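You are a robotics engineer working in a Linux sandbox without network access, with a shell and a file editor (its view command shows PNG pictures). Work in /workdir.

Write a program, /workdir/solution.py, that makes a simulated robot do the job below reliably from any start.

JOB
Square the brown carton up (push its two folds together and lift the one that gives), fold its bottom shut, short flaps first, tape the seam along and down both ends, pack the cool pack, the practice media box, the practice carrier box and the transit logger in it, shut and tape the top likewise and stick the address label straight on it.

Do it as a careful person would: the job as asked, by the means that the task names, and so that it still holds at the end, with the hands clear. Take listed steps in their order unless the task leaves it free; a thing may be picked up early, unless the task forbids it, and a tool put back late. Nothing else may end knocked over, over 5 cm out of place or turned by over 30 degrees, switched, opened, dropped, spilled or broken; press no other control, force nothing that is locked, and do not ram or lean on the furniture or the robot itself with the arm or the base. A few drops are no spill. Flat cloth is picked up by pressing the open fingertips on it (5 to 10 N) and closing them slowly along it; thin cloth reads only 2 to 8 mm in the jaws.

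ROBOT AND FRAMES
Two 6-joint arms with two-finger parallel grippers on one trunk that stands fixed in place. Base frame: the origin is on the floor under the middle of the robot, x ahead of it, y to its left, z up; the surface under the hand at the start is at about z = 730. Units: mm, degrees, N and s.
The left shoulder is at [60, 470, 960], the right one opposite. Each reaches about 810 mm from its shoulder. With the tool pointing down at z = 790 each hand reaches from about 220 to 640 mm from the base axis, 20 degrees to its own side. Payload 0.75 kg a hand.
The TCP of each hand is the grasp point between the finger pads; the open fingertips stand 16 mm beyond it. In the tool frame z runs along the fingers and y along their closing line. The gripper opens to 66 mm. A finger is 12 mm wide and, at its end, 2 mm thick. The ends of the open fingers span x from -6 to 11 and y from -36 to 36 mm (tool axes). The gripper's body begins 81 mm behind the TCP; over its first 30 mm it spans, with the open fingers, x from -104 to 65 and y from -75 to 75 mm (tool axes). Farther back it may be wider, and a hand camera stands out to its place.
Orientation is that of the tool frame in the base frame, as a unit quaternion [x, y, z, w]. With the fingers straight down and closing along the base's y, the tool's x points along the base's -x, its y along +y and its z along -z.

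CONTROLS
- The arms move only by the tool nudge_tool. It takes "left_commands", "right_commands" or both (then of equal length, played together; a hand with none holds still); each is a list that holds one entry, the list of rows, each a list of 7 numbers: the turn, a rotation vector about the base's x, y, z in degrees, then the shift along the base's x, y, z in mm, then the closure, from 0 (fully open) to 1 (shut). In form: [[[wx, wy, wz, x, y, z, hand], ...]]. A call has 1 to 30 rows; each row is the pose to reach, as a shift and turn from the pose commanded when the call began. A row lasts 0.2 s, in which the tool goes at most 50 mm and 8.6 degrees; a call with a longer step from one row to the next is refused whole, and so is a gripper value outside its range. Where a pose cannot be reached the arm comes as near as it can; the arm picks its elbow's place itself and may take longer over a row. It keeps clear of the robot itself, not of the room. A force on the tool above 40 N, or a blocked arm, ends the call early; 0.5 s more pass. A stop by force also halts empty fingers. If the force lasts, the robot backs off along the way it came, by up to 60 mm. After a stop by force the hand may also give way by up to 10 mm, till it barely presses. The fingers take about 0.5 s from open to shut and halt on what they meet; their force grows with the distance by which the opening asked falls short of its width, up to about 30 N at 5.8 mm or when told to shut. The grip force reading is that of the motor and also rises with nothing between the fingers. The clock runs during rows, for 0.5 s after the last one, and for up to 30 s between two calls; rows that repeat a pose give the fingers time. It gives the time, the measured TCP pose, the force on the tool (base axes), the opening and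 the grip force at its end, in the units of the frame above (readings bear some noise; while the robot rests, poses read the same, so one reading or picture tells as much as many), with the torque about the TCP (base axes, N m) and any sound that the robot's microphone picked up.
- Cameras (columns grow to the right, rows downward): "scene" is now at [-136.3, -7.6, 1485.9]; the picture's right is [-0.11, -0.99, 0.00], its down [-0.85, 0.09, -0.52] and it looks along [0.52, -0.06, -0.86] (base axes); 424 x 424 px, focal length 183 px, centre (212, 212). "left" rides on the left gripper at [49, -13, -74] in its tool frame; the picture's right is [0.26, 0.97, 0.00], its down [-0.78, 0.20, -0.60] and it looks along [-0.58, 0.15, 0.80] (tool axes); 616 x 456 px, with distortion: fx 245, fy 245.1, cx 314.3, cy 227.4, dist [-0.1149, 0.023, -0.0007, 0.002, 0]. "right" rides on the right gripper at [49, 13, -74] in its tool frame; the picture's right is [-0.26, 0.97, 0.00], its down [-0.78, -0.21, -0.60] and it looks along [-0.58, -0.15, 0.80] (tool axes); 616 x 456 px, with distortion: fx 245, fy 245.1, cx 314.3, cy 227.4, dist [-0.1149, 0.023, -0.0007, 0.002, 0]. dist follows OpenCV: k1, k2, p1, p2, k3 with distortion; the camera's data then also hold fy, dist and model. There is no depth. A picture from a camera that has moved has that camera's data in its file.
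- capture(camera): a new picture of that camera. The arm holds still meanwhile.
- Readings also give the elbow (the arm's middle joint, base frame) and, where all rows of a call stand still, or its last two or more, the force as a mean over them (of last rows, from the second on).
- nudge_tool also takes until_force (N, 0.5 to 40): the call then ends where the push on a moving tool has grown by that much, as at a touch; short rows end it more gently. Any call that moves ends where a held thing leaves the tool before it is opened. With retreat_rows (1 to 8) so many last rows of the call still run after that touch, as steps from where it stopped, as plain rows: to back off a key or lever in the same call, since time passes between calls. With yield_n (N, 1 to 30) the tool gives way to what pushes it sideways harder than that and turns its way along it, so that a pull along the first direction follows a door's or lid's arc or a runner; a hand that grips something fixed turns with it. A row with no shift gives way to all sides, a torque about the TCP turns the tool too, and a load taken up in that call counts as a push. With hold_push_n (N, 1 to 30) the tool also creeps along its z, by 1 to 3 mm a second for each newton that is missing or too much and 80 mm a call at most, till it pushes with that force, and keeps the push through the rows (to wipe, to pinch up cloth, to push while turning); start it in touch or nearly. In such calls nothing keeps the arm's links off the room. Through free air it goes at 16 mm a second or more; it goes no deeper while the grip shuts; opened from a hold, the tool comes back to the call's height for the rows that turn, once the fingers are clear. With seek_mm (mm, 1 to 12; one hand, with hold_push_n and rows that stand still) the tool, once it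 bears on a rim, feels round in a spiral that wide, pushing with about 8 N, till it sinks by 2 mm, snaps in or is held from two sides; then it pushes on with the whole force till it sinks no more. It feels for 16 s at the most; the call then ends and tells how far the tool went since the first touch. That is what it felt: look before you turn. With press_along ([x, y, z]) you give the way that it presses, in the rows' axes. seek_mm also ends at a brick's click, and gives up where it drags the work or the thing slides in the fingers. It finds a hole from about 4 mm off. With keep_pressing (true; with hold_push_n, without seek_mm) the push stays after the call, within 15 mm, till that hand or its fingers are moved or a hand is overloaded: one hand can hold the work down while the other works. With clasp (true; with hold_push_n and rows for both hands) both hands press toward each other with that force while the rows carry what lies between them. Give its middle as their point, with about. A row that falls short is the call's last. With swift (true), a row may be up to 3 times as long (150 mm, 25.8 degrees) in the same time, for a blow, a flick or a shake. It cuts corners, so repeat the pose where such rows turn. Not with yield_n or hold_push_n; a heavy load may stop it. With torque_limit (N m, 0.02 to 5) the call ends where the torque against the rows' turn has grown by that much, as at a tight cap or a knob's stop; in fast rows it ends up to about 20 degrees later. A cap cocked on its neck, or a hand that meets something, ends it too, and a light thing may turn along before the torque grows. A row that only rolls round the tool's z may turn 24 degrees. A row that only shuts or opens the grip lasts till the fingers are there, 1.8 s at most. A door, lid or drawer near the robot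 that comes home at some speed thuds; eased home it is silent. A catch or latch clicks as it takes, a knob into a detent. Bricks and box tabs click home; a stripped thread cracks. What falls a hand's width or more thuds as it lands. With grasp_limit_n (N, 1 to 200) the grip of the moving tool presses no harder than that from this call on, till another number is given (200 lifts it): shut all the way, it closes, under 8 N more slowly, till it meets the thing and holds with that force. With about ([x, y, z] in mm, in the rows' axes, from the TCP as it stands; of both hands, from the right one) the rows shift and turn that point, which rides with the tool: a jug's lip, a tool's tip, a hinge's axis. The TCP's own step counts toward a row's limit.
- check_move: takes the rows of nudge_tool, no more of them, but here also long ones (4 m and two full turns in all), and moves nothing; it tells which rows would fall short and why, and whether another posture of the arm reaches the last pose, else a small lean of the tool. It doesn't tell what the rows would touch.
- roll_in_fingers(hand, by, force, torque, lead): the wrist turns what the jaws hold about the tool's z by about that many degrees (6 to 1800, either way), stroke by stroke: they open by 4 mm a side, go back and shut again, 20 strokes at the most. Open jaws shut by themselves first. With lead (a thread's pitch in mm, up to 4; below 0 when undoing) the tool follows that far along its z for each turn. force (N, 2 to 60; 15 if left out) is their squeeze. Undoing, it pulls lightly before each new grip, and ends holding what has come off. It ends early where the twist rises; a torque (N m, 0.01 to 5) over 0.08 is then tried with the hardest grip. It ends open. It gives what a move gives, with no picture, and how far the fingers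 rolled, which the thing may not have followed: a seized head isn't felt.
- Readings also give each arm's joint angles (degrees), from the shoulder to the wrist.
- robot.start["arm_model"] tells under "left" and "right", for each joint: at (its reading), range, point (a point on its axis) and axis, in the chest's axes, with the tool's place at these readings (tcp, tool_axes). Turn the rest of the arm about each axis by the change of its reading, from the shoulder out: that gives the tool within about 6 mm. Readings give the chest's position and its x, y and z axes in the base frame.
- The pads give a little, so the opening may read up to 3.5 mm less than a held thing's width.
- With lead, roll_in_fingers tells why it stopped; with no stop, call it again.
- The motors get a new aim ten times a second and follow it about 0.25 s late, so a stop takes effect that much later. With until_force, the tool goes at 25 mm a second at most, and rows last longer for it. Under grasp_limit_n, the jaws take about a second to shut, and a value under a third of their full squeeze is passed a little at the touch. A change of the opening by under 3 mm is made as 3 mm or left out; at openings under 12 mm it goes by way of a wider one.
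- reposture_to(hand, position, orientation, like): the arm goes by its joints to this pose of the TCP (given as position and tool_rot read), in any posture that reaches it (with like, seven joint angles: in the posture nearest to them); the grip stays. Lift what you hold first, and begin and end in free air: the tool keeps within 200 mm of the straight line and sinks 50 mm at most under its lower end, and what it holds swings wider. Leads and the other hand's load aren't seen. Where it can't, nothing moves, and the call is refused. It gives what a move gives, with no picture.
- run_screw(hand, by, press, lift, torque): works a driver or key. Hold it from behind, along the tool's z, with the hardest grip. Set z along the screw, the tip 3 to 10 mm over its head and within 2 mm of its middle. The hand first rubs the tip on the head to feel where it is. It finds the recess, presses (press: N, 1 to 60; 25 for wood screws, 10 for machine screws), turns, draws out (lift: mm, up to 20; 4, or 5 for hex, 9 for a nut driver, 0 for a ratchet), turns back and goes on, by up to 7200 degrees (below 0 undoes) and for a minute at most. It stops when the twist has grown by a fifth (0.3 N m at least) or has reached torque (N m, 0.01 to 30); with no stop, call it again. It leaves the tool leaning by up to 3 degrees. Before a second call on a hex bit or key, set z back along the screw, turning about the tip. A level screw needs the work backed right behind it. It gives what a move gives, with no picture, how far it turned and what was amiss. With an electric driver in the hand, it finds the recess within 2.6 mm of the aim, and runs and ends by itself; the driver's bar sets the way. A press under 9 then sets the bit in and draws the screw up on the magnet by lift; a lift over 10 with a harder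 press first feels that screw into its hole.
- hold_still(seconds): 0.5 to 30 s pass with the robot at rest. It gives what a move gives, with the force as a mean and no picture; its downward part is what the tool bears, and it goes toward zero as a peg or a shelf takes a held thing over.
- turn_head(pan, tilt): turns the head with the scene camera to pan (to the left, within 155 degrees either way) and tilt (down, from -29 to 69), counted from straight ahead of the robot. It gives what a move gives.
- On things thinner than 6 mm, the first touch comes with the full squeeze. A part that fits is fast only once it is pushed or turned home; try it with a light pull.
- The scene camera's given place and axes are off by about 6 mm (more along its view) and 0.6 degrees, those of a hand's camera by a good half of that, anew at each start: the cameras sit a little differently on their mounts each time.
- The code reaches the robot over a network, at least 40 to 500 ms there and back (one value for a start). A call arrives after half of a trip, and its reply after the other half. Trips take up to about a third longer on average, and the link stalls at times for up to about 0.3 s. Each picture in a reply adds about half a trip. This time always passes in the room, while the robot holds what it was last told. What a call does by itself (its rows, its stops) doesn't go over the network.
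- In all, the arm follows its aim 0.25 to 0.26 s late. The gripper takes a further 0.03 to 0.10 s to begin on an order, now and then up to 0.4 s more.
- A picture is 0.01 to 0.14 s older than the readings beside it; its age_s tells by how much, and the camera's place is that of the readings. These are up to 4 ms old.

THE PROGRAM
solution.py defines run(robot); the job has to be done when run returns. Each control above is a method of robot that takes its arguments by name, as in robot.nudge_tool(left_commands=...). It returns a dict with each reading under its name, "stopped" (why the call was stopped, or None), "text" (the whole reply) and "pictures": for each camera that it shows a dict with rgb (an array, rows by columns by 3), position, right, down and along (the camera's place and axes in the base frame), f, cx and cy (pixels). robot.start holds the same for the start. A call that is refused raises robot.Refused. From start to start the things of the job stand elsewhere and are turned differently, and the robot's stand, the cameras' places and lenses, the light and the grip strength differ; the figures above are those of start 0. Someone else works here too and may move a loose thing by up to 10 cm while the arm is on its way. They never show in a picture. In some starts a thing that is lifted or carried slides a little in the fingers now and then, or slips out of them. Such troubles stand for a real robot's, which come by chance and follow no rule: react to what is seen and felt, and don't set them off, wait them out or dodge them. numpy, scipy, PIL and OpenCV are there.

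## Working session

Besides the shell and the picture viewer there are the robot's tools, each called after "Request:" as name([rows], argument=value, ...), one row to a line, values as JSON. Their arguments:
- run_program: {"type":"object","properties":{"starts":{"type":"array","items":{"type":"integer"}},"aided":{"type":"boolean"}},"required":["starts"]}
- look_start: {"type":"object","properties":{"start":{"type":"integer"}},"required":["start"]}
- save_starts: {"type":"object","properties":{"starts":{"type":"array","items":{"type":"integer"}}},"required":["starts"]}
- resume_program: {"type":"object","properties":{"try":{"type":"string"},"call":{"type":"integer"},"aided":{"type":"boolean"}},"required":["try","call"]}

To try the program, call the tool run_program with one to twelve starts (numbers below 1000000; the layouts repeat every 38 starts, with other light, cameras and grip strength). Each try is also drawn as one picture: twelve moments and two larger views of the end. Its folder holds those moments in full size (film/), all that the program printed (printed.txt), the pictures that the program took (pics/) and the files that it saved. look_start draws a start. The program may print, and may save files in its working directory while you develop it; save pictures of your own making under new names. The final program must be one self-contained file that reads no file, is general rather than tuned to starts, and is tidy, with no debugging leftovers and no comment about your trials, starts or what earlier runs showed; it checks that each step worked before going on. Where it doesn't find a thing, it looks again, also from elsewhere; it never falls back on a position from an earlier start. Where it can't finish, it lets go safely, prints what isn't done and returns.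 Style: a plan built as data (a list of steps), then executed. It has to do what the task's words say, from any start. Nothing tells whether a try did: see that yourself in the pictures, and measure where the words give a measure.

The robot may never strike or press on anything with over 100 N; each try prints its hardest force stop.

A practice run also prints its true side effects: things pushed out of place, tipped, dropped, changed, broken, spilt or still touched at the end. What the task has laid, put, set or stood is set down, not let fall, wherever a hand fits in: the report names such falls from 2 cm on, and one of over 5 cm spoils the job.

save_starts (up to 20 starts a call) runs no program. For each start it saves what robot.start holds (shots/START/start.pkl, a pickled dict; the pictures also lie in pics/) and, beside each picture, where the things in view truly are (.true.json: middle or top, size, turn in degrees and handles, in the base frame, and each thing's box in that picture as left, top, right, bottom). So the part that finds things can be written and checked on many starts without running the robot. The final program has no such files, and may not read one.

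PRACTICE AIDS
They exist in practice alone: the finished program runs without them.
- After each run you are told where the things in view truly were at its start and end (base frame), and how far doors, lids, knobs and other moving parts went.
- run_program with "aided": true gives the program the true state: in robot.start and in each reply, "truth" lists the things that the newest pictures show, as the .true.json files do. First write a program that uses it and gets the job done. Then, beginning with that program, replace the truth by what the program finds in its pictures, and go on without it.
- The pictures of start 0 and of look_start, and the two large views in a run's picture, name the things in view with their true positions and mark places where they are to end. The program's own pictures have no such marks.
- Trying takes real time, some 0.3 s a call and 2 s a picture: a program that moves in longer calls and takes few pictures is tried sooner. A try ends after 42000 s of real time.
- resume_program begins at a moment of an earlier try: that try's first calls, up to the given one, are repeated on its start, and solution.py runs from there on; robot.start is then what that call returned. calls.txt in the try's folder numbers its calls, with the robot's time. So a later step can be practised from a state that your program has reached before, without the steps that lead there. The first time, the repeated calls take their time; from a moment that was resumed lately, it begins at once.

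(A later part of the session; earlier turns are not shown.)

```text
truly, at the start (base frame, mm): brown carton middle [414.0, -32.0, 732.0], turned -112.0 degrees; cool pack middle [311.0, 220.0, 742.0], turned 93.0 degrees; brown carton inside top [373.0, -15.0, 808.0], turned -112.0 degrees; practice media box middle [305.0, 429.0, 749.0], turned -127.0 degrees; practice carrier box middle [411.0, 191.0, 743.0], turned -45.0 degrees; transit logger middle [585.0, 273.0, 739.0], turned -162.0 degrees; address label middle [311.0, -577.0, 806.0], turned -87.0 degrees; brown carton back wall middle [358.0, -171.0, 741.0], turned to 178.0 degrees (shut 90.0, open 0.0); brown carton back bottom flap middle [275.0, -137.0, 741.0], turned to 0.0 degrees (shut 90.0, open 0.0); brown carton back top flap middle [440.0, -204.0, 741.0], turned to 0.0 degrees (shut 90.0, open 0.0); brown carton front bottom flap middle [332.0, 2.0, 732.0], turned to 0.0 degrees (shut 90.0, open 0.0); brown carton left wall middle [427.0, 1.0, 738.0], turned to 2.0 degrees (shut 90.0, open 0.0); brown carton left bottom flap middle [348.0, 33.0, 738.0], turned to 0.0 degrees (shut 90.0, open 0.0); brown carton front top flap middle [496.0, -65.0, 732.0], turned to 0.0 degrees (shut 90.0, open 0.0); brown carton left top flap middle [506.0, -31.0, 738.0], turned to 0.0 degrees (shut 90.0, open 0.0); blue tape gun middle [450.0, -370.0, 759.0], turned 2.0 degrees
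truly, at the end (base frame, mm): brown carton middle [493.0, -83.0, 782.0], turned -68.0 degrees; address label middle [407.0, -110.0, 835.0], turned 24.0 degrees; label feeder middle [336.0, -577.0, 767.0], turned -86.0 degrees; blue tape gun middle [455.0, -371.0, 759.0], turned 1.0 degrees; brown carton right top flap middle [450.0, -183.0, 829.0], turned to 89.9 degrees (shut 90.0, open 0.0); brown carton right wall middle [465.0, -218.0, 782.0], turned to 88.0 degrees (shut 90.0, open 0.0); brown carton back top flap middle [388.0, -131.0, 833.0], turned to 90.2 degrees (shut 90.0, open 0.0); brown carton back wall middle [353.0, -146.0, 782.0], turned to 92.0 degrees (shut 90.0, open 0.0); brown carton right bottom flap middle [450.0, -183.0, 735.0], turned to 89.7 degrees (shut 90.0, open 0.0); brown carton front top flap middle [458.0, -97.0, 833.0], turned to 90.3 degrees (shut 90.0, open 0.0); brown carton left wall middle [381.0, -11.0, 782.0], turned to 88.0 degrees (shut 90.0, open 0.0); brown carton left top flap middle [396.0, -46.0, 829.0], turned to 89.9 degrees (shut 90.0, open 0.0)
truly, parts that move: brown carton back wall turns from 90 (shut) to 0 (open) degrees: 178 at the start, 45 to 178 on the way, 92 at the end; brown carton back bottom flap turns from 90 (shut) to 0 (open) degrees: 0 at the start, 0 to 90.3 on the way, 90 at the end; brown carton back top flap turns from 90 (shut) to 0 (open) degrees: 0 at the start, -32.1 to 90.3 on the way, 90.2 at the end; brown carton front bottom flap turns from 90 (shut) to 0 (open) degrees: 0 at the start, 0 to 90.3 on the way, 90 at the end; brown carton left wall turns from 90 (shut) to 0 (open) degrees: 2 at the start, 2 to 135 on the way, 88 at the end; brown carton left bottom flap turns from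 90 (shut) to 0 (open) degrees: 0 at the start, 0 to 108.4 on the way, 89.7 at the end; brown carton front top flap turns from 90 (shut) to 0 (open) degrees: 0 at the start, -42.2 to 90.3 on the way, 90.3 at the end; brown carton left top flap turns from 90 (shut) to 0 (open) degrees: 0 at the start, 0 to 115.1 on the way, 89.9 at the end
Done.

start 391: the program ran to its end; ended at 1231 s after 743 calls; force stops 0; side effects: none; picture: runs/138_start391/film.png
truly, at the start (base frame, mm): brown carton middle [478.0, 42.0, 732.0], turned -100.0 degrees; cool pack middle [552.0, 251.0, 742.0], turned -129.0 degrees; brown carton inside top [434.0, 50.0, 808.0], turned -100.0 degrees; practice media box middle [282.0, 371.0, 749.0], turned 99.0 degrees; practice carrier box middle [327.0, 278.0, 743.0], turned -9.0 degrees; transit logger middle [401.0, 369.0, 739.0], turned -120.0 degrees; address label middle [375.0, -485.0, 806.0], turned -90.0 degrees; brown carton back bottom flap middle [364.0, -90.0, 741.0], turned to 0.0 degrees (shut 90.0, open 0.0); brown carton back wall middle [452.0, -106.0, 741.0], turned to 178.0 degrees (shut 90.0, open 0.0); brown carton front bottom flap middle [391.0, 57.0, 732.0], turned to 0.0 degrees (shut 90.0, open 0.0); brown carton left bottom flap middle [401.0, 91.0, 738.0], turned to 0.0 degrees (shut 90.0, open 0.0); brown carton left wall middle [484.0, 76.0, 738.0], turned to 2.0 degrees (shut 90.0, open 0.0); brown carton back top flap middle [539.0, -121.0, 741.0], turned to 0.0 degrees (shut 90.0, open 0.0); brown carton front top flap middle [565.0, 26.0, 732.0], turned to 0.0 degrees (shut 90.0, open 0.0); brown carton left top flap middle [568.0, 61.0, 738.0], turned to 0.0 degrees (shut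 90.0, open 0.0); blue tape gun middle [444.0, -341.0, 759.0], turned 10.0 degrees
truly, at the end (base frame, mm): brown carton middle [492.0, -84.0, 782.0], turned -67.0 degrees; address label middle [410.0, -121.0, 835.0], turned 24.0 degrees; label feeder middle [401.0, -485.0, 767.0], turned -90.0 degrees; blue tape gun middle [448.0, -343.0, 759.0], turned 10.0 degrees; brown carton right top flap middle [449.0, -183.0, 829.0], turned to 89.9 degrees (shut 90.0, open 0.0); brown carton right wall middle [464.0, -218.0, 782.0], turned to 88.9 degrees (shut 90.0, open 0.0); brown carton back top flap middle [386.0, -131.0, 833.0], turned to 90.3 degrees (shut 90.0, open 0.0); brown carton back wall middle [351.0, -145.0, 782.0], turned to 91.1 degrees (shut 90.0, open 0.0); brown carton front top flap middle [457.0, -98.0, 833.0], turned to 90.3 degrees (shut 90.0, open 0.0); brown carton left wall middle [378.0, -11.0, 782.0], turned to 88.9 degrees (shut 90.0, open 0.0); brown carton left top flap middle [394.0, -46.0, 829.0], turned to 89.9 degrees (shut 90.0, open 0.0)
truly, parts that move: brown carton back bottom flap turns from 90 (shut) to 0 (open) degrees: 0 at the start, 0 to 90.3 on the way, 90 at the end; brown carton back wall turns from 90 (shut) to 0 (open) degrees: 178 at the start, 45 to 178 on the way, 91.1 at the end; brown carton front bottom flap turns from 90 (shut) to 0 (open) degrees: 0 at the start, 0 to 90.3 on the way, 90 at the end; brown carton left bottom flap turns from 90 (shut) to 0 (open) degrees: 0 at the start, 0 to 108.5 on the way, 89.7 at the end; brown carton left wall turns from 90 (shut) to 0 (open) degrees: 2 at the start, 2 to 135 on the way, 88.9 at the end; brown carton back top flap turns from 90 (shut) to 0 (open)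 degrees: 0 at the start, -30.9 to 90.3 on the way, 90.3 at the end; brown carton front top flap turns from 90 (shut) to 0 (open) degrees: 0 at the start, -41.7 to 90.3 on the way, 90.3 at the end; brown carton left top flap turns from 90 (shut) to 0 (open) degrees: 0 at the start, 0 to 109.3 on the way, 89.9 at the end
Done.

start 392: the program ran to its end; ended at 1159 s after 790 calls; force stops 0; side effects: none; picture: runs/138_start392/film.png
truly, at the start (base frame, mm): brown carton middle [450.0, 0.0, 732.0], turned -79.0 degrees; cool pack middle [350.0, 183.0, 742.0], turned 159.0 degrees; brown carton inside top [407.0, -9.0, 808.0], turned -79.0 degrees; practice media box middle [310.0, 442.0, 749.0], turned 176.0 degrees; practice carrier box middle [433.0, 270.0, 743.0], turned 9.0 degrees; transit logger middle [589.0, 255.0, 739.0], turned 14.0 degrees; address label middle [348.0, -574.0, 806.0], turned -91.0 degrees; brown carton back bottom flap middle [392.0, -164.0, 741.0], turned to 0.0 degrees (shut 90.0, open 0.0); brown carton back wall middle [479.0, -147.0, 741.0], turned to 178.0 degrees (shut 90.0, open 0.0); brown carton front bottom flap middle [363.0, -17.0, 732.0], turned to 0.0 degrees (shut 90.0, open 0.0); brown carton left bottom flap middle [360.0, 18.0, 738.0], turned to 0.0 degrees (shut 90.0, open 0.0); brown carton back top flap middle [567.0, -130.0, 741.0], turned to 0.0 degrees (shut 90.0, open 0.0); brown carton left wall middle [443.0, 34.0, 738.0], turned to 2.0 degrees (shut 90.0, open 0.0); brown carton front top flap middle [537.0, 17.0, 732.0], turned to 0.0 degrees (shut 90.0, open 0.0); brown carton left top flap middle [527.0, 51.0, 738.0], turned to 0.0 degrees (shut 90.0, open 0.0); blue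 tape gun middle [499.0, -357.0, 759.0], turned 18.0 degrees
truly, at the end (base frame, mm): brown carton middle [487.0, -85.0, 782.0], turned -68.0 degrees; address label middle [396.0, -115.0, 835.0], turned 25.0 degrees; label feeder middle [374.0, -575.0, 767.0], turned -91.0 degrees; blue tape gun middle [503.0, -358.0, 759.0], turned 18.0 degrees; brown carton right top flap middle [443.0, -185.0, 829.0], turned to 90.0 degrees (shut 90.0, open 0.0); brown carton right wall middle [458.0, -220.0, 782.0], turned to 87.5 degrees (shut 90.0, open 0.0); brown carton back top flap middle [382.0, -133.0, 833.0], turned to 90.3 degrees (shut 90.0, open 0.0); brown carton back wall middle [347.0, -147.0, 782.0], turned to 92.5 degrees (shut 90.0, open 0.0); brown carton front top flap middle [452.0, -99.0, 833.0], turned to 90.3 degrees (shut 90.0, open 0.0); brown carton left wall middle [376.0, -12.0, 782.0], turned to 87.5 degrees (shut 90.0, open 0.0); brown carton left top flap middle [391.0, -47.0, 829.0], turned to 90.0 degrees (shut 90.0, open 0.0)
truly, parts that move: brown carton back bottom flap turns from 90 (shut) to 0 (open) degrees: 0 at the start, 0 to 90.3 on the way, 90 at the end; brown carton back wall turns from 90 (shut) to 0 (open) degrees: 178 at the start, 45 to 178 on the way, 92.5 at the end; brown carton front bottom flap turns from 90 (shut) to 0 (open) degrees: 0 at the start, 0 to 90.3 on the way, 90 at the end; brown carton left bottom flap turns from 90 (shut) to 0 (open) degrees: 0 at the start, 0 to 108.4 on the way, 89.7 at the end; brown carton back top flap turns from 90 (shut) to 0 (open) degrees: 0 at the start, -29.8 to 90.3 on the way, 90.3 at the end; brown carton left wall turns from 90 (shut) to 0 (open) degrees: 2 at the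 start, 2 to 135 on the way, 87.5 at the end; brown carton front top flap turns from 90 (shut) to 0 (open) degrees: 0 at the start, -41.4 to 90.4 on the way, 90.3 at the end; brown carton left top flap turns from 90 (shut) to 0 (open) degrees: 0 at the start, 0 to 111.3 on the way, 90 at the end
open the flat carton: stopped in row 5 (left hand): the held thing left the tool
pack the transit logger: stopped in row 5 (left hand): the held thing left the tool
Done.

start 393: the program ran to its end; ended at 1173 s after 677 calls; force stops 0; side effects: none; picture: runs/138_start393/film.png
truly, at the start (base frame, mm): brown carton middle [370.0, 35.0, 732.0], turned -90.0 degrees; cool pack middle [318.0, 259.0, 742.0], turned 113.0 degrees; brown carton inside top [325.0, 35.0, 808.0], turned -90.0 degrees; practice media box middle [284.0, 453.0, 749.0], turned -33.0 degrees; practice carrier box middle [514.0, 202.0, 743.0], turned -33.0 degrees; transit logger middle [403.0, 440.0, 739.0], turned 143.0 degrees; address label middle [325.0, -485.0, 806.0], turned -90.0 degrees; brown carton front bottom flap middle [281.0, 35.0, 732.0], turned to 0.0 degrees (shut 90.0, open 0.0); brown carton left bottom flap middle [285.0, 70.0, 738.0], turned to 0.0 degrees (shut 90.0, open 0.0); brown carton back bottom flap middle [281.0, -115.0, 741.0], turned to 0.0 degrees (shut 90.0, open 0.0); brown carton left wall middle [370.0, 70.0, 738.0], turned to 2.0 degrees (shut 90.0, open 0.0); brown carton back wall middle [370.0, -115.0, 741.0], turned to 178.0 degrees (shut 90.0, open 0.0); brown carton left top flap middle [455.0, 70.0, 738.0], turned to 0.0 degrees (shut 90.0, open 0.0); brown carton front top flap middle [459.0, 35.0, 732.0], turned to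 0.0 degrees (shut 90.0, open 0.0); brown carton back top flap middle [459.0, -115.0, 741.0], turned to 0.0 degrees (shut 90.0, open 0.0); blue tape gun middle [394.0, -341.0, 759.0], turned 10.0 degrees
truly, at the end (base frame, mm): brown carton middle [489.0, -89.0, 782.0], turned -69.0 degrees; address label middle [403.0, -119.0, 835.0], turned 21.0 degrees; label feeder middle [351.0, -485.0, 767.0], turned -90.0 degrees; blue tape gun middle [399.0, -341.0, 759.0], turned 8.0 degrees; brown carton right top flap middle [444.0, -188.0, 829.0], turned to 89.9 degrees (shut 90.0, open 0.0); brown carton right wall middle [459.0, -223.0, 782.0], turned to 87.5 degrees (shut 90.0, open 0.0); brown carton back top flap middle [384.0, -136.0, 833.0], turned to 90.3 degrees (shut 90.0, open 0.0); brown carton back wall middle [348.0, -149.0, 782.0], turned to 92.5 degrees (shut 90.0, open 0.0); brown carton front top flap middle [454.0, -102.0, 833.0], turned to 90.2 degrees (shut 90.0, open 0.0); brown carton left wall middle [379.0, -14.0, 782.0], turned to 87.5 degrees (shut 90.0, open 0.0); brown carton left top flap middle [394.0, -49.0, 829.0], turned to 89.9 degrees (shut 90.0, open 0.0)
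truly, parts that move: brown carton front bottom flap turns from 90 (shut) to 0 (open) degrees: 0 at the start, 0 to 90.3 on the way, 90 at the end; brown carton left bottom flap turns from 90 (shut) to 0 (open) degrees: 0 at the start, 0 to 108.4 on the way, 89.7 at the end; brown carton back bottom flap turns from 90 (shut) to 0 (open) degrees: 0 at the start, 0 to 90.3 on the way, 90 at the end; brown carton left wall turns from 90 (shut) to 0 (open) degrees: 2 at the start, 2 to 135 on the way, 87.5 at the end; brown carton back wall turns from 90 (shut) to 0 (open) degrees: 178 at the start, 45 to 178 on the way, 92.5 at the end; brown carton left top flap turns from 90 (shut) to 0 (open) degrees: 0 at the start, 0 to 108.9 on the way, 89.9 at the end; brown carton front top flap turns from 90 (shut) to 0 (open) degrees: 0 at the start, -41.9 to 90.3 on the way, 90.2 at the end; brown carton back top flap turns from 90 (shut) to 0 (open) degrees: 0 at the start, -32 to 90.3 on the way, 90.3 at the end
Done.

start 394: the program ran to its end; ended at 1044 s after 715 calls; force stops 0; side effects: none; picture: runs/138_start394/film.png
truly, at the start (base frame, mm): brown carton middle [463.0, -82.0, 732.0], turned -86.0 degrees; cool pack middle [310.0, 312.0, 742.0], turned -128.0 degrees; brown carton inside top [418.0, -85.0, 808.0], turned -86.0 degrees; practice media box middle [458.0, 332.0, 749.0], turned -142.0 degrees; practice carrier box middle [512.0, 125.0, 743.0], turned -79.0 degrees; transit logger middle [331.0, 84.0, 739.0], turned 100.0 degrees; address label middle [426.0, -641.0, 806.0], turned -54.0 degrees; brown carton back bottom flap middle [384.0, -237.0, 741.0], turned to 0.0 degrees (shut 90.0, open 0.0); brown carton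 front bottom flap middle [374.0, -88.0, 732.0], turned to 0.0 degrees (shut 90.0, open 0.0); brown carton back wall middle [473.0, -231.0, 741.0], turned to 178.0 degrees (shut 90.0, open 0.0); brown carton left bottom flap middle [376.0, -52.0, 738.0], turned to 0.0 degrees (shut 90.0, open 0.0); brown carton left wall middle [461.0, -47.0, 738.0], turned to 2.0 degrees (shut 90.0, open 0.0); brown carton back top flap middle [561.0, -226.0, 741.0], turned to 0.0 degrees (shut 90.0, open 0.0); brown carton front top flap middle [552.0, -76.0, 732.0], turned to 0.0 degrees (shut 90.0, open 0.0); brown carton left top flap middle [545.0, -41.0, 738.0], turned to 0.0 degrees (shut 90.0, open 0.0); blue tape gun middle [437.0, -417.0, 759.0], turned 10.0 degrees
truly, at the end (base frame, mm): brown carton middle [492.0, -79.0, 782.0], turned -67.0 degrees; address label middle [407.0, -118.0, 835.0], turned 22.0 degrees; blue tape gun middle [437.0, -417.0, 759.0], turned 9.0 degrees; label feeder middle [447.0, -626.0, 767.0], turned -54.0 degrees; brown carton right top flap middle [451.0, -178.0, 829.0], turned to 90.0 degrees (shut 90.0, open 0.0); brown carton right wall middle [466.0, -213.0, 782.0], turned to 88.7 degrees (shut 90.0, open 0.0); brown carton back top flap middle [387.0, -127.0, 833.0], turned to 90.3 degrees (shut 90.0, open 0.0); brown carton back wall middle [352.0, -142.0, 782.0], turned to 91.3 degrees (shut 90.0, open 0.0); brown carton front top flap middle [457.0, -94.0, 833.0], turned to 90.3 degrees (shut 90.0, open 0.0); brown carton left wall middle [378.0, -7.0, 782.0], turned to 88.7 degrees (shut 90.0, open 0.0); brown carton left top flap middle [394.0, -42.0, 829.0], turned to 90.0 degrees (shut 90.0, open 0.0)
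truly, parts that move: brown carton back bottom flap turns from 90 (shut) to 0 (open) degrees: 0 at the start, 0 to 90.3 on the way, 90 at the end; brown carton front bottom flap turns from 90 (shut) to 0 (open) degrees: 0 at the start, 0 to 90.3 on the way, 90 at the end; brown carton back wall turns from 90 (shut) to 0 (open) degrees: 178 at the start, 45 to 178 on the way, 91.3 at the end; brown carton left bottom flap turns from 90 (shut) to 0 (open) degrees: 0 at the start, 0 to 108.6 on the way, 89.7 at the end; brown carton left wall turns from 90 (shut) to 0 (open) degrees: 2 at the start, 2 to 135 on the way, 88.7 at the end; brown carton back top flap turns from 90 (shut) to 0 (open) degrees: 0 at the start, -31.1 to 90.3 on the way, 90.3 at the end; brown carton front top flap turns from 90 (shut) to 0 (open) degrees: 0 at the start, -42.2 to 90.3 on the way, 90.3 at the end; brown carton left top flap turns from 90 (shut) to 0 (open) degrees: 0 at the start, 0 to 109.3 on the way, 90 at the end
Done.

start 395: the program ran to its end; ended at 1132 s after 722 calls; force stops 0; side effects: none; picture: runs/138_start395/film.png
truly, at the start (base frame, mm): cool pack middle [563.0, 246.0, 742.0], turned 115.0 degrees; brown carton inside top [427.0, 1.0, 808.0], turned -105.0 degrees; practice media box middle [370.0, 288.0, 749.0], turned -113.0 degrees; practice carrier box middle [413.0, 179.0, 743.0], turned -146.0 degrees; transit logger middle [265.0, 219.0, 739.0], turned 67.0 degrees; address label middle [375.0, -535.0, 806.0], turned -90.0 degrees; brown carton left bottom flap middle [397.0, 45.0, 738.0], turned to 0.0 degrees (shut 90.0, open 0.0); brown carton front bottom flap middle [385.0, 12.0, 732.0], turned to 0.0 degrees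 (shut 90.0, open 0.0); brown carton back bottom flap middle [346.0, -133.0, 741.0], turned to 0.0 degrees (shut 90.0, open 0.0); brown carton left wall middle [479.0, 23.0, 738.0], turned to 2.0 degrees (shut 90.0, open 0.0); brown carton back wall middle [432.0, -156.0, 741.0], turned to 178.0 degrees (shut 90.0, open 0.0); brown carton left top flap middle [561.0, 1.0, 738.0], turned to 0.0 degrees (shut 90.0, open 0.0); brown carton back top flap middle [518.0, -178.0, 741.0], turned to 0.0 degrees (shut 90.0, open 0.0); brown carton front top flap middle [556.0, -34.0, 732.0], turned to 0.0 degrees (shut 90.0, open 0.0)
truly, at the end (base frame, mm): brown carton middle [495.0, -86.0, 782.0], turned -68.0 degrees; address label middle [420.0, -126.0, 835.0], turned 23.0 degrees; label feeder middle [401.0, -535.0, 767.0], turned -90.0 degrees; blue tape gun middle [449.0, -392.0, 759.0], turned 11.0 degrees; brown carton right top flap middle [452.0, -183.0, 829.0], turned to 89.9 degrees (shut 90.0, open 0.0); brown carton right wall middle [466.0, -219.0, 782.0], turned to 89.7 degrees (shut 90.0, open 0.0); brown carton back top flap middle [388.0, -130.0, 833.0], turned to 90.3 degrees (shut 90.0, open 0.0); brown carton back wall middle [353.0, -144.0, 782.0], turned to 90.3 degrees (shut 90.0, open 0.0); brown carton front top flap middle [460.0, -100.0, 833.0], turned to 90.2 degrees (shut 90.0, open 0.0); brown carton left wall middle [382.0, -11.0, 782.0], turned to 89.7 degrees (shut 90.0, open 0.0); brown carton left top flap middle [396.0, -47.0, 829.0], turned to 89.9 degrees (shut 90.0, open 0.0)
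truly, parts that move: brown carton left bottom flap turns from 90 (shut) to 0 (open) degrees: 0 at the start, 0 to 108.5 on the way, 89.7 at the end; brown carton front bottom flap turns from 90 (shut) to 0 (open) degrees: 0 at the start, 0 to 90.3 on the way, 90 at the end; brown carton back bottom flap turns from 90 (shut) to 0 (open) degrees: 0 at the start, 0 to 90.3 on the way, 90 at the end; brown carton left wall turns from 90 (shut) to 0 (open) degrees: 2 at the start, 2 to 135 on the way, 89.7 at the end; brown carton back wall turns from 90 (shut) to 0 (open) degrees: 178 at the start, 45 to 178 on the way, 90.3 at the end; brown carton left top flap turns from 90 (shut) to 0 (open) degrees: 0 at the start, 0 to 109.3 on the way, 89.9 at the end; brown carton back top flap turns from 90 (shut) to 0 (open) degrees: 0 at the start, -29.9 to 90.3 on the way, 90.3 at the end; brown carton front top flap turns from 90 (shut) to 0 (open) degrees: 0 at the start, -42.5 to 90.3 on the way, 90.2 at the end
Done.

start 396: the program ran to its end; ended at 1016 s after 679 calls; force stops 0; side effects: none; picture: runs/138_start396/film.png
truly, at the start (base frame, mm): brown carton middle [370.0, -65.0, 732.0], turned -90.0 degrees; cool pack middle [404.0, 352.0, 742.0], turned 96.0 degrees; brown carton inside top [325.0, -65.0, 808.0], turned -90.0 degrees; practice media box middle [285.0, 332.0, 749.0], turned -175.0 degrees; practice carrier box middle [471.0, 323.0, 743.0], turned -92.0 degrees; transit logger middle [493.0, 140.0, 739.0], turned 63.0 degrees; address label middle [325.0, -585.0, 806.0], turned -90.0 degrees; brown carton left wall middle [370.0, -30.0, 738.0], turned to 2.0 degrees (shut 90.0, open 0.0); brown carton left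 bottom flap middle [285.0, -30.0, 738.0], turned to 0.0 degrees (shut 90.0, open 0.0); brown carton front bottom flap middle [281.0, -65.0, 732.0], turned to 0.0 degrees (shut 90.0, open 0.0); brown carton back wall middle [370.0, -215.0, 741.0], turned to 178.0 degrees (shut 90.0, open 0.0); brown carton back bottom flap middle [281.0, -215.0, 741.0], turned to 0.0 degrees (shut 90.0, open 0.0); brown carton left top flap middle [455.0, -30.0, 738.0], turned to 0.0 degrees (shut 90.0, open 0.0); brown carton front top flap middle [459.0, -65.0, 732.0], turned to 0.0 degrees (shut 90.0, open 0.0); brown carton back top flap middle [459.0, -215.0, 741.0], turned to 0.0 degrees (shut 90.0, open 0.0); blue tape gun middle [394.0, -441.0, 759.0], turned 10.0 degrees
truly, at the end (base frame, mm): brown carton middle [492.0, -89.0, 782.0], turned -68.0 degrees; address label middle [401.0, -123.0, 835.0], turned 19.0 degrees; blue tape gun middle [396.0, -438.0, 759.0], turned 11.0 degrees; label feeder middle [351.0, -585.0, 767.0], turned -90.0 degrees; brown carton right top flap middle [448.0, -188.0, 829.0], turned to 89.9 degrees (shut 90.0, open 0.0); brown carton right wall middle [463.0, -223.0, 782.0], turned to 88.2 degrees (shut 90.0, open 0.0); brown carton back top flap middle [386.0, -136.0, 833.0], turned to 90.3 degrees (shut 90.0, open 0.0); brown carton back wall middle [351.0, -150.0, 782.0], turned to 91.8 degrees (shut 90.0, open 0.0); brown carton front top flap middle [457.0, -103.0, 833.0], turned to 90.3 degrees (shut 90.0, open 0.0); brown carton left wall middle [380.0, -15.0, 782.0], turned to 88.2 degrees (shut 90.0, open 0.0); brown carton left top flap middle [396.0, -50.0, 829.0], turned to 89.9 degrees (shut 90.0, open 0.0)
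truly, parts that move: brown carton left wall turns from 90 (shut) to 0 (open) degrees: 2 at the start, 2 to 135 on the way, 88.2 at the end; brown carton left bottom flap turns from 90 (shut) to 0 (open) degrees: 0 at the start, 0 to 108.7 on the way, 89.7 at the end; brown carton front bottom flap turns from 90 (shut) to 0 (open) degrees: 0 at the start, 0 to 90.3 on the way, 90 at the end; brown carton back wall turns from 90 (shut) to 0 (open) degrees: 178 at the start, 45 to 178 on the way, 91.8 at the end; brown carton back bottom flap turns from 90 (shut) to 0 (open) degrees: 0 at the start, 0 to 90.3 on the way, 90 at the end; brown carton left top flap turns from 90 (shut) to 0 (open) degrees: 0 at the start, -0.9 to 109.5 on the way, 89.9 at the end; brown carton front top flap turns from 90 (shut) to 0 (open) degrees: 0 at the start, -42.7 to 90.3 on the way, 90.3 at the end; brown carton back top flap turns from 90 (shut) to 0 (open) degrees: 0 at the start, -29.9 to 90.3 on the way, 90.3 at the end
Done.

start 397: the program ran to its end; ended at 1372 s after 759 calls; force stops 0; side effects: none; picture: runs/138_start397/film.png
truly, at the start (base frame, mm): brown carton middle [389.0, -73.0, 732.0], turned -81.0 degrees; cool pack middle [428.0, 172.0, 742.0], turned 39.0 degrees; brown carton inside top [345.0, -80.0, 808.0], turned -81.0 degrees; practice media box middle [403.0, 315.0, 749.0], turned 99.0 degrees; practice carrier box middle [548.0, 163.0, 743.0], turned 98.0 degrees; transit logger middle [291.0, 179.0, 739.0], turned -119.0 degrees; address label middle [357.0, -603.0, 806.0], turned -87.0 degrees; brown carton back bottom flap middle [324.0, -235.0, 741.0], turned to 0.0 degrees (shut 90.0, open 0.0); brown carton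 front bottom flap middle [301.0, -87.0, 732.0], turned to 0.0 degrees (shut 90.0, open 0.0); brown carton left bottom flap middle [299.0, -52.0, 738.0], turned to 0.0 degrees (shut 90.0, open 0.0); brown carton back wall middle [412.0, -221.0, 741.0], turned to 178.0 degrees (shut 90.0, open 0.0); brown carton left wall middle [383.0, -38.0, 738.0], turned to 2.0 degrees (shut 90.0, open 0.0); brown carton left top flap middle [467.0, -25.0, 738.0], turned to 0.0 degrees (shut 90.0, open 0.0); brown carton back top flap middle [500.0, -207.0, 741.0], turned to 0.0 degrees (shut 90.0, open 0.0); brown carton front top flap middle [477.0, -59.0, 732.0], turned to 0.0 degrees (shut 90.0, open 0.0); blue tape gun middle [491.0, -424.0, 759.0], turned 5.0 degrees
truly, at the end (base frame, mm): brown carton middle [497.0, -82.0, 782.0], turned -67.0 degrees; address label middle [413.0, -119.0, 835.0], turned 23.0 degrees; label feeder middle [383.0, -602.0, 767.0], turned -87.0 degrees; blue tape gun middle [491.0, -424.0, 759.0], turned 4.0 degrees; brown carton right top flap middle [455.0, -180.0, 829.0], turned to 90.0 degrees (shut 90.0, open 0.0); brown carton right wall middle [470.0, -215.0, 782.0], turned to 89.7 degrees (shut 90.0, open 0.0); brown carton back top flap middle [391.0, -128.0, 833.0], turned to 90.3 degrees (shut 90.0, open 0.0); brown carton back wall middle [356.0, -143.0, 782.0], turned to 90.3 degrees (shut 90.0, open 0.0); brown carton front top flap middle [462.0, -97.0, 833.0], turned to 90.3 degrees (shut 90.0, open 0.0); brown carton left wall middle [382.0, -10.0, 782.0], turned to 89.7 degrees (shut 90.0, open 0.0); brown carton left top flap middle [397.0, -45.0, 829.0], turned to 90.0 degrees (shut 90.0, open 0.0)
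truly, parts that move: brown carton back bottom flap turns from 90 (shut) to 0 (open) degrees: 0 at the start, 0 to 90.3 on the way, 90 at the end; brown carton front bottom flap turns from 90 (shut) to 0 (open) degrees: 0 at the start, 0 to 90.3 on the way, 90 at the end; brown carton left bottom flap turns from 90 (shut) to 0 (open) degrees: 0 at the start, 0 to 108.5 on the way, 89.7 at the end; brown carton back wall turns from 90 (shut) to 0 (open) degrees: 178 at the start, 45 to 178 on the way, 90.3 at the end; brown carton left wall turns from 90 (shut) to 0 (open) degrees: 2 at the start, 2 to 135 on the way, 89.7 at the end; brown carton left top flap turns from 90 (shut) to 0 (open) degrees: 0 at the start, 0 to 108.9 on the way, 90 at the end; brown carton back top flap turns from 90 (shut) to 0 (open) degrees: 0 at the start, -30.1 to 90.3 on the way, 90.3 at the end; brown carton front top flap turns from 90 (shut) to 0 (open) degrees: 0 at the start, -42.1 to 90.3 on the way, 90.3 at the end
open the flat carton: neither fold gave
Done.

start 398: the program ran to its end; ended at 1122 s after 652 calls; force stops 0; side effects: none; picture: runs/138_start398/film.png
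truly, at the start (base frame, mm): brown carton middle [442.0, 77.0, 732.0], turned -99.0 degrees; cool pack middle [413.0, 399.0, 742.0], turned -87.0 degrees; brown carton inside top [398.0, 84.0, 808.0], turned -99.0 degrees; practice media box middle [492.0, 517.0, 749.0], turned -47.0 degrees; practice carrier box middle [490.0, 285.0, 743.0], turned 168.0 degrees; transit logger middle [301.0, 316.0, 739.0], turned -87.0 degrees; address label middle [411.0, -482.0, 806.0], turned -98.0 degrees; brown carton back bottom flap middle [332.0, -57.0, 741.0], turned to 0.0 degrees (shut 90.0, open 0.0); brown carton front bottom flap middle [355.0, 91.0, 732.0], turned to 0.0 degrees (shut 90.0, open 0.0); brown carton back wall middle [419.0, -71.0, 741.0], turned to 178.0 degrees (shut 90.0, open 0.0); brown carton left bottom flap middle [364.0, 125.0, 738.0], turned to 0.0 degrees (shut 90.0, open 0.0); brown carton left wall middle [448.0, 112.0, 738.0], turned to 2.0 degrees (shut 90.0, open 0.0); brown carton back top flap middle [507.0, -84.0, 741.0], turned to 0.0 degrees (shut 90.0, open 0.0); brown carton front top flap middle [530.0, 64.0, 732.0], turned to 0.0 degrees (shut 90.0, open 0.0); brown carton left top flap middle [532.0, 99.0, 738.0], turned to 0.0 degrees (shut 90.0, open 0.0); blue tape gun middle [453.0, -319.0, 759.0], turned -6.0 degrees
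truly, at the end (base frame, mm): brown carton middle [500.0, -82.0, 782.0], turned -67.0 degrees; address label middle [417.0, -114.0, 835.0], turned 23.0 degrees; label feeder middle [436.0, -486.0, 767.0], turned -97.0 degrees; blue tape gun middle [455.0, -322.0, 759.0], turned -4.0 degrees; brown carton right top flap middle [458.0, -180.0, 829.0], turned to 90.0 degrees (shut 90.0, open 0.0); brown carton right wall middle [473.0, -215.0, 782.0], turned to 89.8 degrees (shut 90.0, open 0.0); brown carton back top flap middle [394.0, -127.0, 833.0], turned to 90.3 degrees (shut 90.0, open 0.0); brown carton back wall middle [359.0, -142.0, 782.0], turned to 90.2 degrees (shut 90.0, open 0.0); brown carton front top flap middle [465.0, -96.0, 833.0], turned to 90.3 degrees (shut 90.0, open 0.0); brown carton left wall middle [386.0, -9.0, 782.0], turned to 89.8 degrees (shut 90.0, open 0.0); brown carton left top flap middle [401.0, -44.0, 829.0], turned to 90.0 degrees (shut 90.0, open 0.0)
truly, parts that move: brown carton back bottom flap turns from 90 (shut) to 0 (open) degrees: 0 at the start, 0 to 90.3 on the way, 90 at the end; brown carton front bottom flap turns from 90 (shut) to 0 (open) degrees: 0 at the start, 0 to 90.3 on the way, 90 at the end; brown carton back wall turns from 90 (shut) to 0 (open) degrees: 178 at the start, 45 to 178 on the way, 90.2 at the end; brown carton left bottom flap turns from 90 (shut) to 0 (open) degrees: 0 at the start, 0 to 108.6 on the way, 89.7 at the end; brown carton left wall turns from 90 (shut) to 0 (open) degrees: 2 at the start, 2 to 135 on the way, 89.8 at the end; brown carton back top flap turns from 90 (shut) to 0 (open) degrees: 0 at the start, -28.5 to 90.3 on the way, 90.3 at the end; brown carton front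 top flap turns from 90 (shut) to 0 (open) degrees: 0 at the start, -42.1 to 90.3 on the way, 90.3 at the end; brown carton left top flap turns from 90 (shut) to 0 (open) degrees: 0 at the start, 0 to 108.9 on the way, 90 at the end
Done.
```

```bash
cd /workdir && cmp solution.py tmp/final138.py && echo same && python3 tmp/ends.py 138 top; python3 tmp/ends.py 138 bottom; ls -la tmp/m_top.png tmp/m_bottom.png; wc solution.py
```

```text
same
-rw-r--r-- 1 agent agent 2931616 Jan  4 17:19 tmp/m_bottom.png
-rw-r--r-- 1 agent agent 2921602 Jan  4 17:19 tmp/m_top.png
  2352  13824 111284 solution.py
```

View /workdir/tmp/m_top.png

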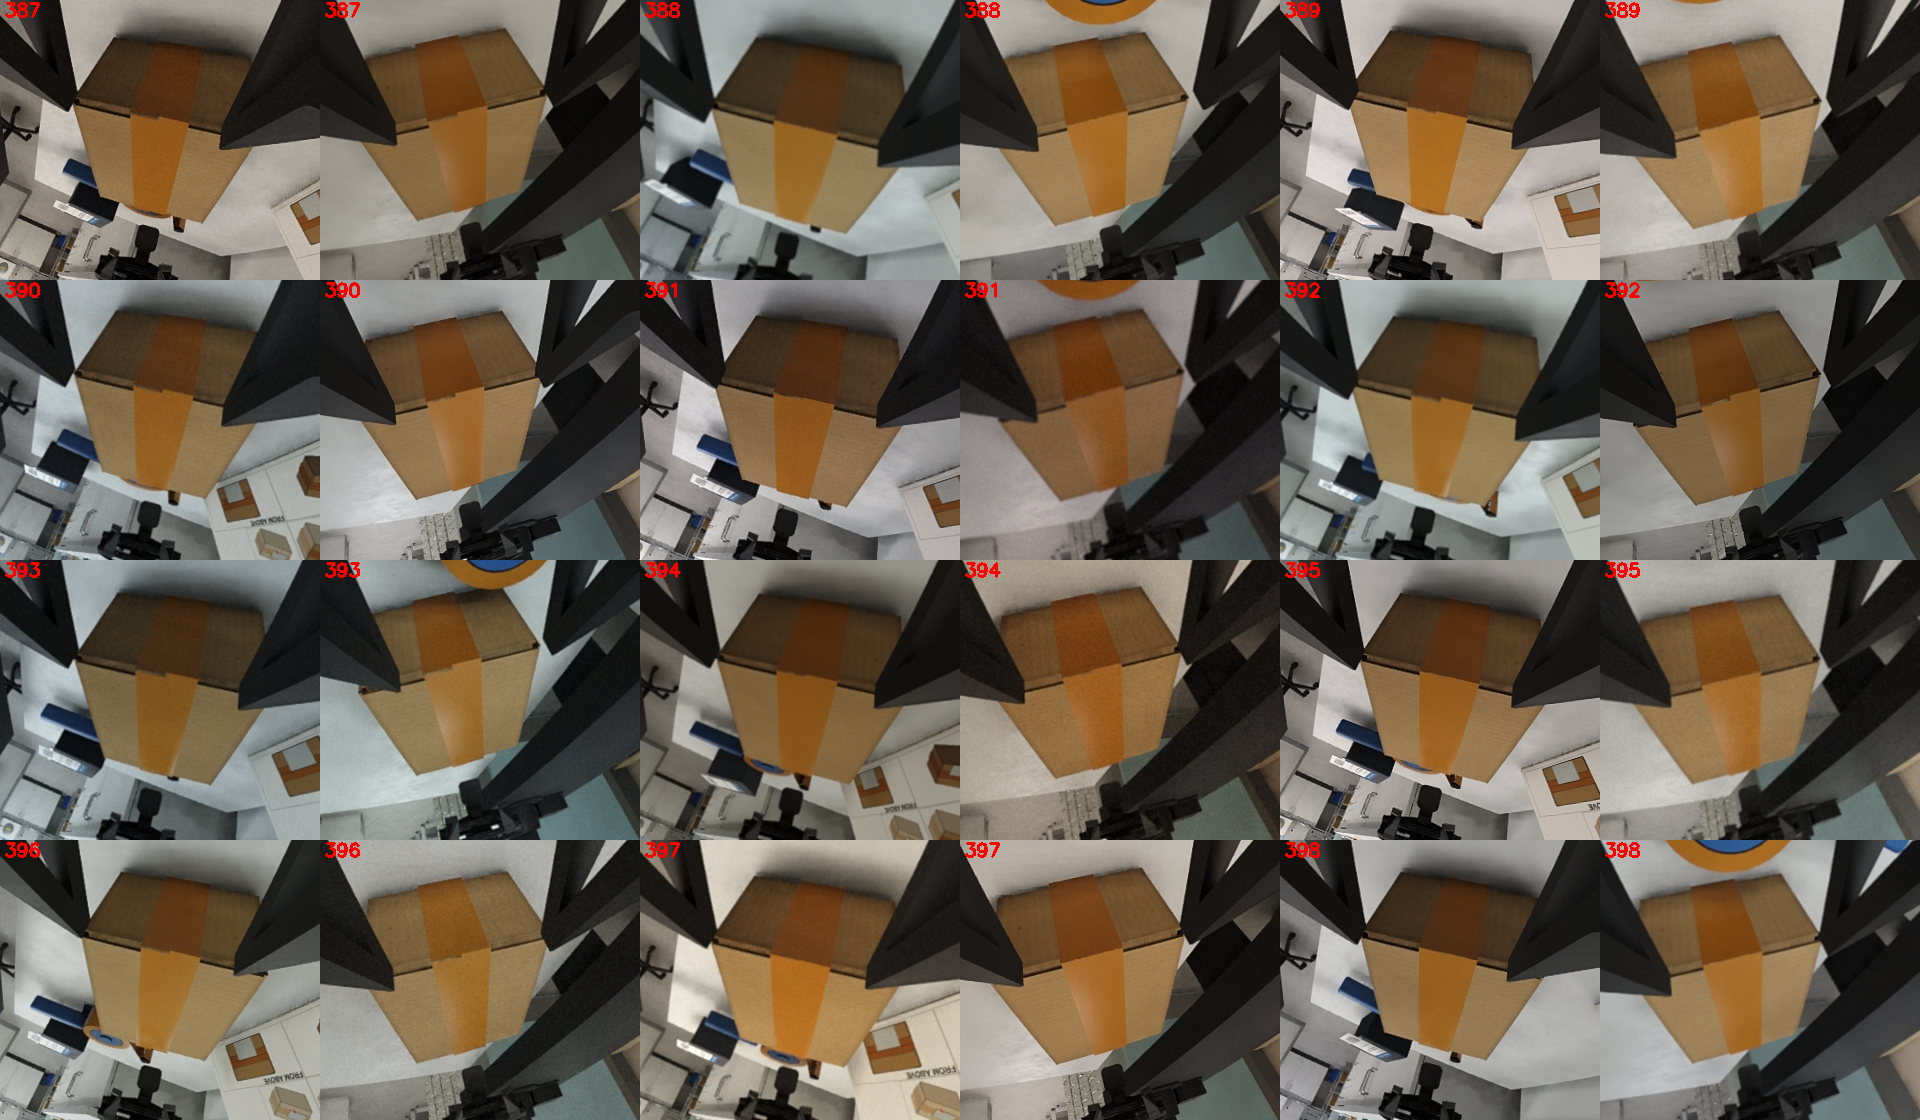

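View /workdir/tmp/m_bottom.png

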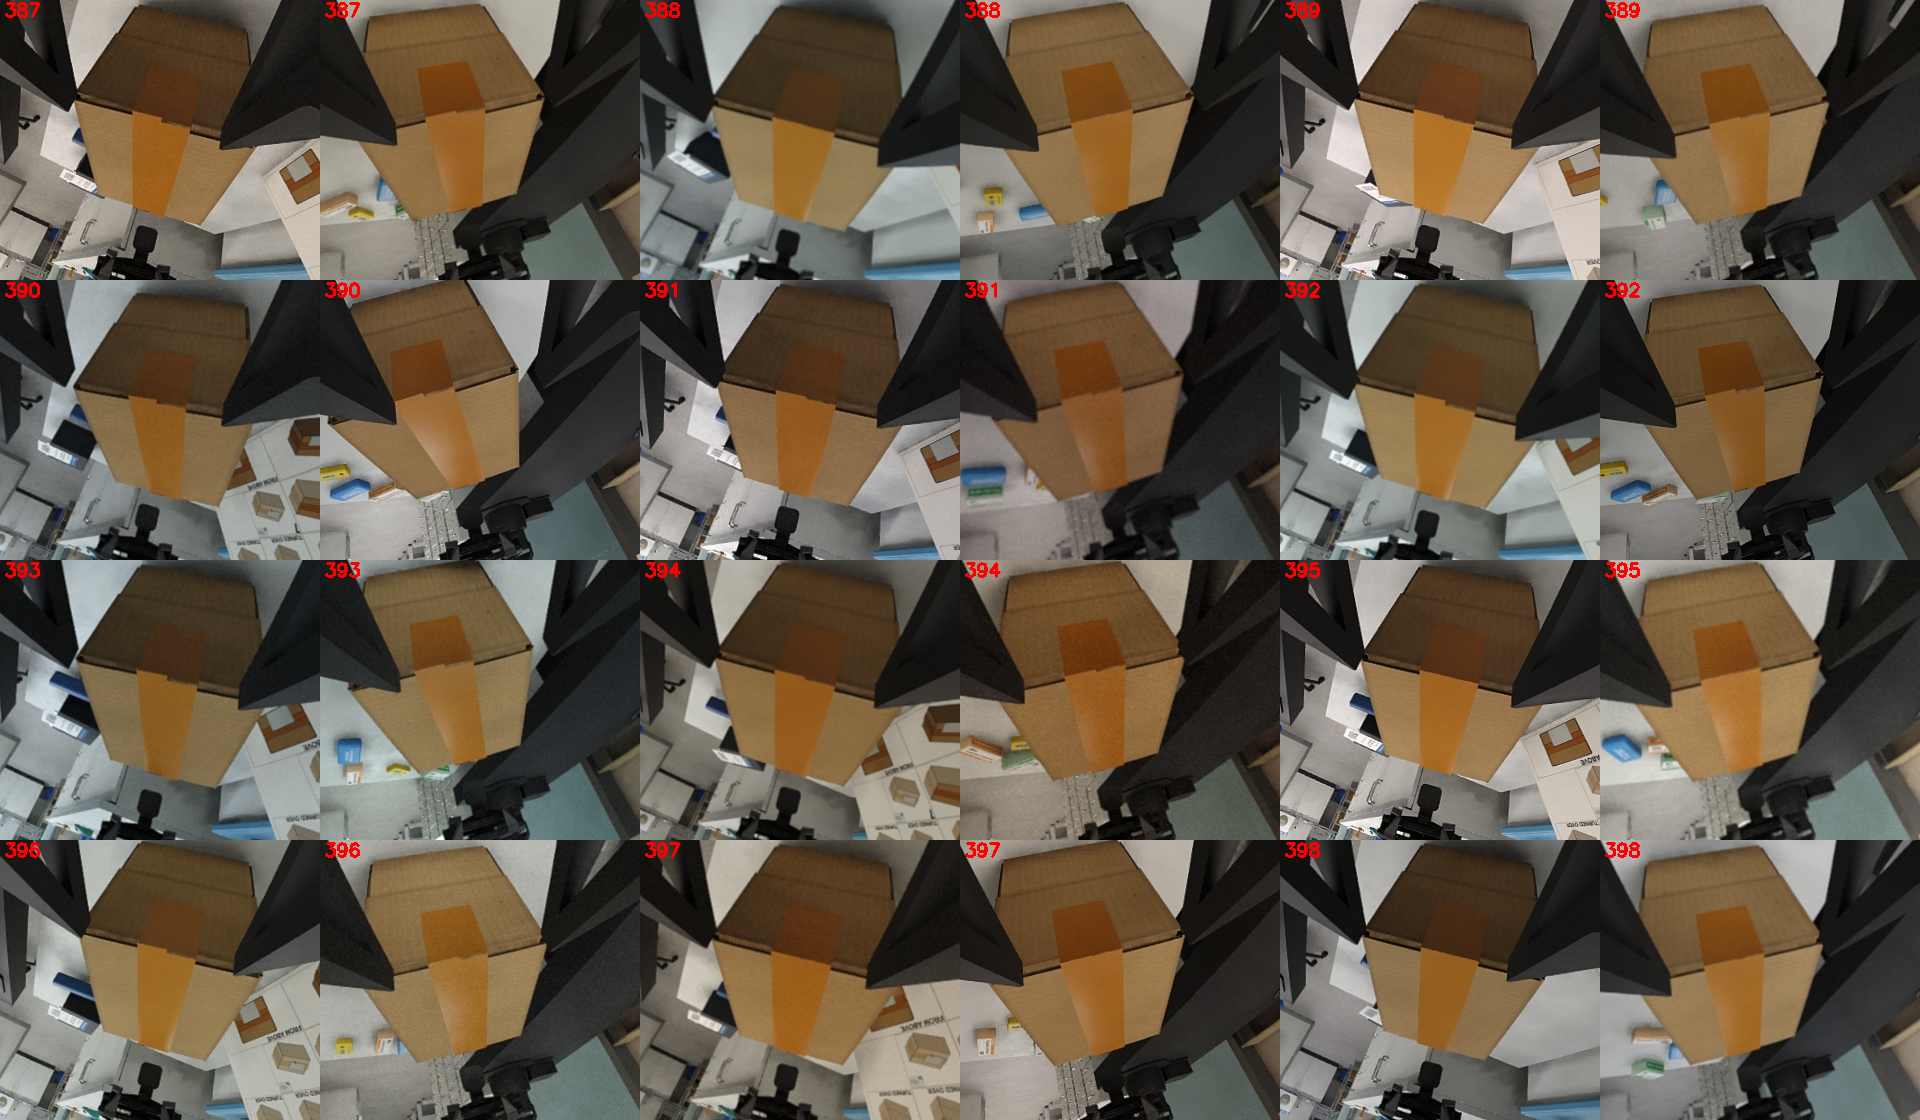

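```bash
cd /workdir && cat tmp/ends.py; ls; ls -d tries/* 2>/dev/null | tail -15
```

```text
import sys,glob,os,json,numpy as np,cv2
from PIL import Image
run=sys.argv[1]; which=sys.argv[2]; ims=[]
for d in sorted(glob.glob(f'/workdir/runs/{run}_start*')):
    names={int(os.path.basename(f).split('_')[0]):os.path.basename(f)[:-4] for f in glob.glob(d+'/pics/*.png')}
    tr=[]
    for n in sorted(names):
        if 'scene' in names[n] and 'left' in names.get(n+1,'') and 'right' in names.get(n+2,''):
            a=json.load(open(f'{d}/pics/{names[n+1]}.json')); b=json.load(open(f'{d}/pics/{names[n+2]}.json'))
            pa,pb=np.array(a['position']),np.array(b['position'])
            z=952 if which=='top' else 1023
            if abs(pa[2]-z)<32 and abs(pb[2]-z)<32 and abs(np.linalg.norm(pa-pb)-520)<45 and pa[1]+pb[1]<-60: tr.append(n)
    if not tr: print("none",d); continue
    n=tr[-1]
    for k in (1,2):
        im=np.array(Image.open(f'{d}/pics/{names[n+k]}.png').convert('RGB'))[::-1,::-1]
        im=cv2.resize(im[150:430,150:470],(320,280),interpolation=cv2.INTER_AREA); cv2.putText(im,d[-3:],(4,16),0,.6,(255,0,0),2); ims.append(im)
while len(ims)%6: ims.append(ims[0]*0)
Image.fromarray(np.vstack([np.hstack(ims[i:i+6]) for i in range(0,len(ims),6)])).save(f'/workdir/tmp/m_{which}.png')
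__pycache__
dev
pics
runs
shots
solution.py
src
start0
tmp
```

```bash
cd /workdir && for d in runs/138_start*; do echo "== $d"; ls $d | tr '\n' ' '; echo; cat $d/printed.txt | tail -20; done; grep -il "thud" runs/138_start*/*.txt
```

```text
== runs/138_start387
calls.txt film film.png pics printed.txt solution.py 
Done.
== runs/138_start388
calls.txt film film.png pics printed.txt solution.py 
pack the practice media box: stopped in row 5 (left hand): the held thing left the tool
Done.
== runs/138_start389
calls.txt film film.png pics printed.txt solution.py 
Done.
== runs/138_start390
calls.txt film film.png pics printed.txt solution.py 
Done.
== runs/138_start391
calls.txt film film.png pics printed.txt solution.py 
Done.
== runs/138_start392
calls.txt film film.png pics printed.txt solution.py 
open the flat carton: stopped in row 5 (left hand): the held thing left the tool
pack the transit logger: stopped in row 5 (left hand): the held thing left the tool
Done.
== runs/138_start393
calls.txt film film.png pics printed.txt solution.py 
Done.
== runs/138_start394
calls.txt film film.png pics printed.txt solution.py 
Done.
== runs/138_start395
calls.txt film film.png pics printed.txt solution.py 
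Done.
== runs/138_start396
calls.txt film film.png pics printed.txt solution.py 
Done.
== runs/138_start397
calls.txt film film.png pics printed.txt solution.py 
open the flat carton: neither fold gave
Done.
== runs/138_start398
calls.txt film film.png pics printed.txt solution.py 
Done.
```

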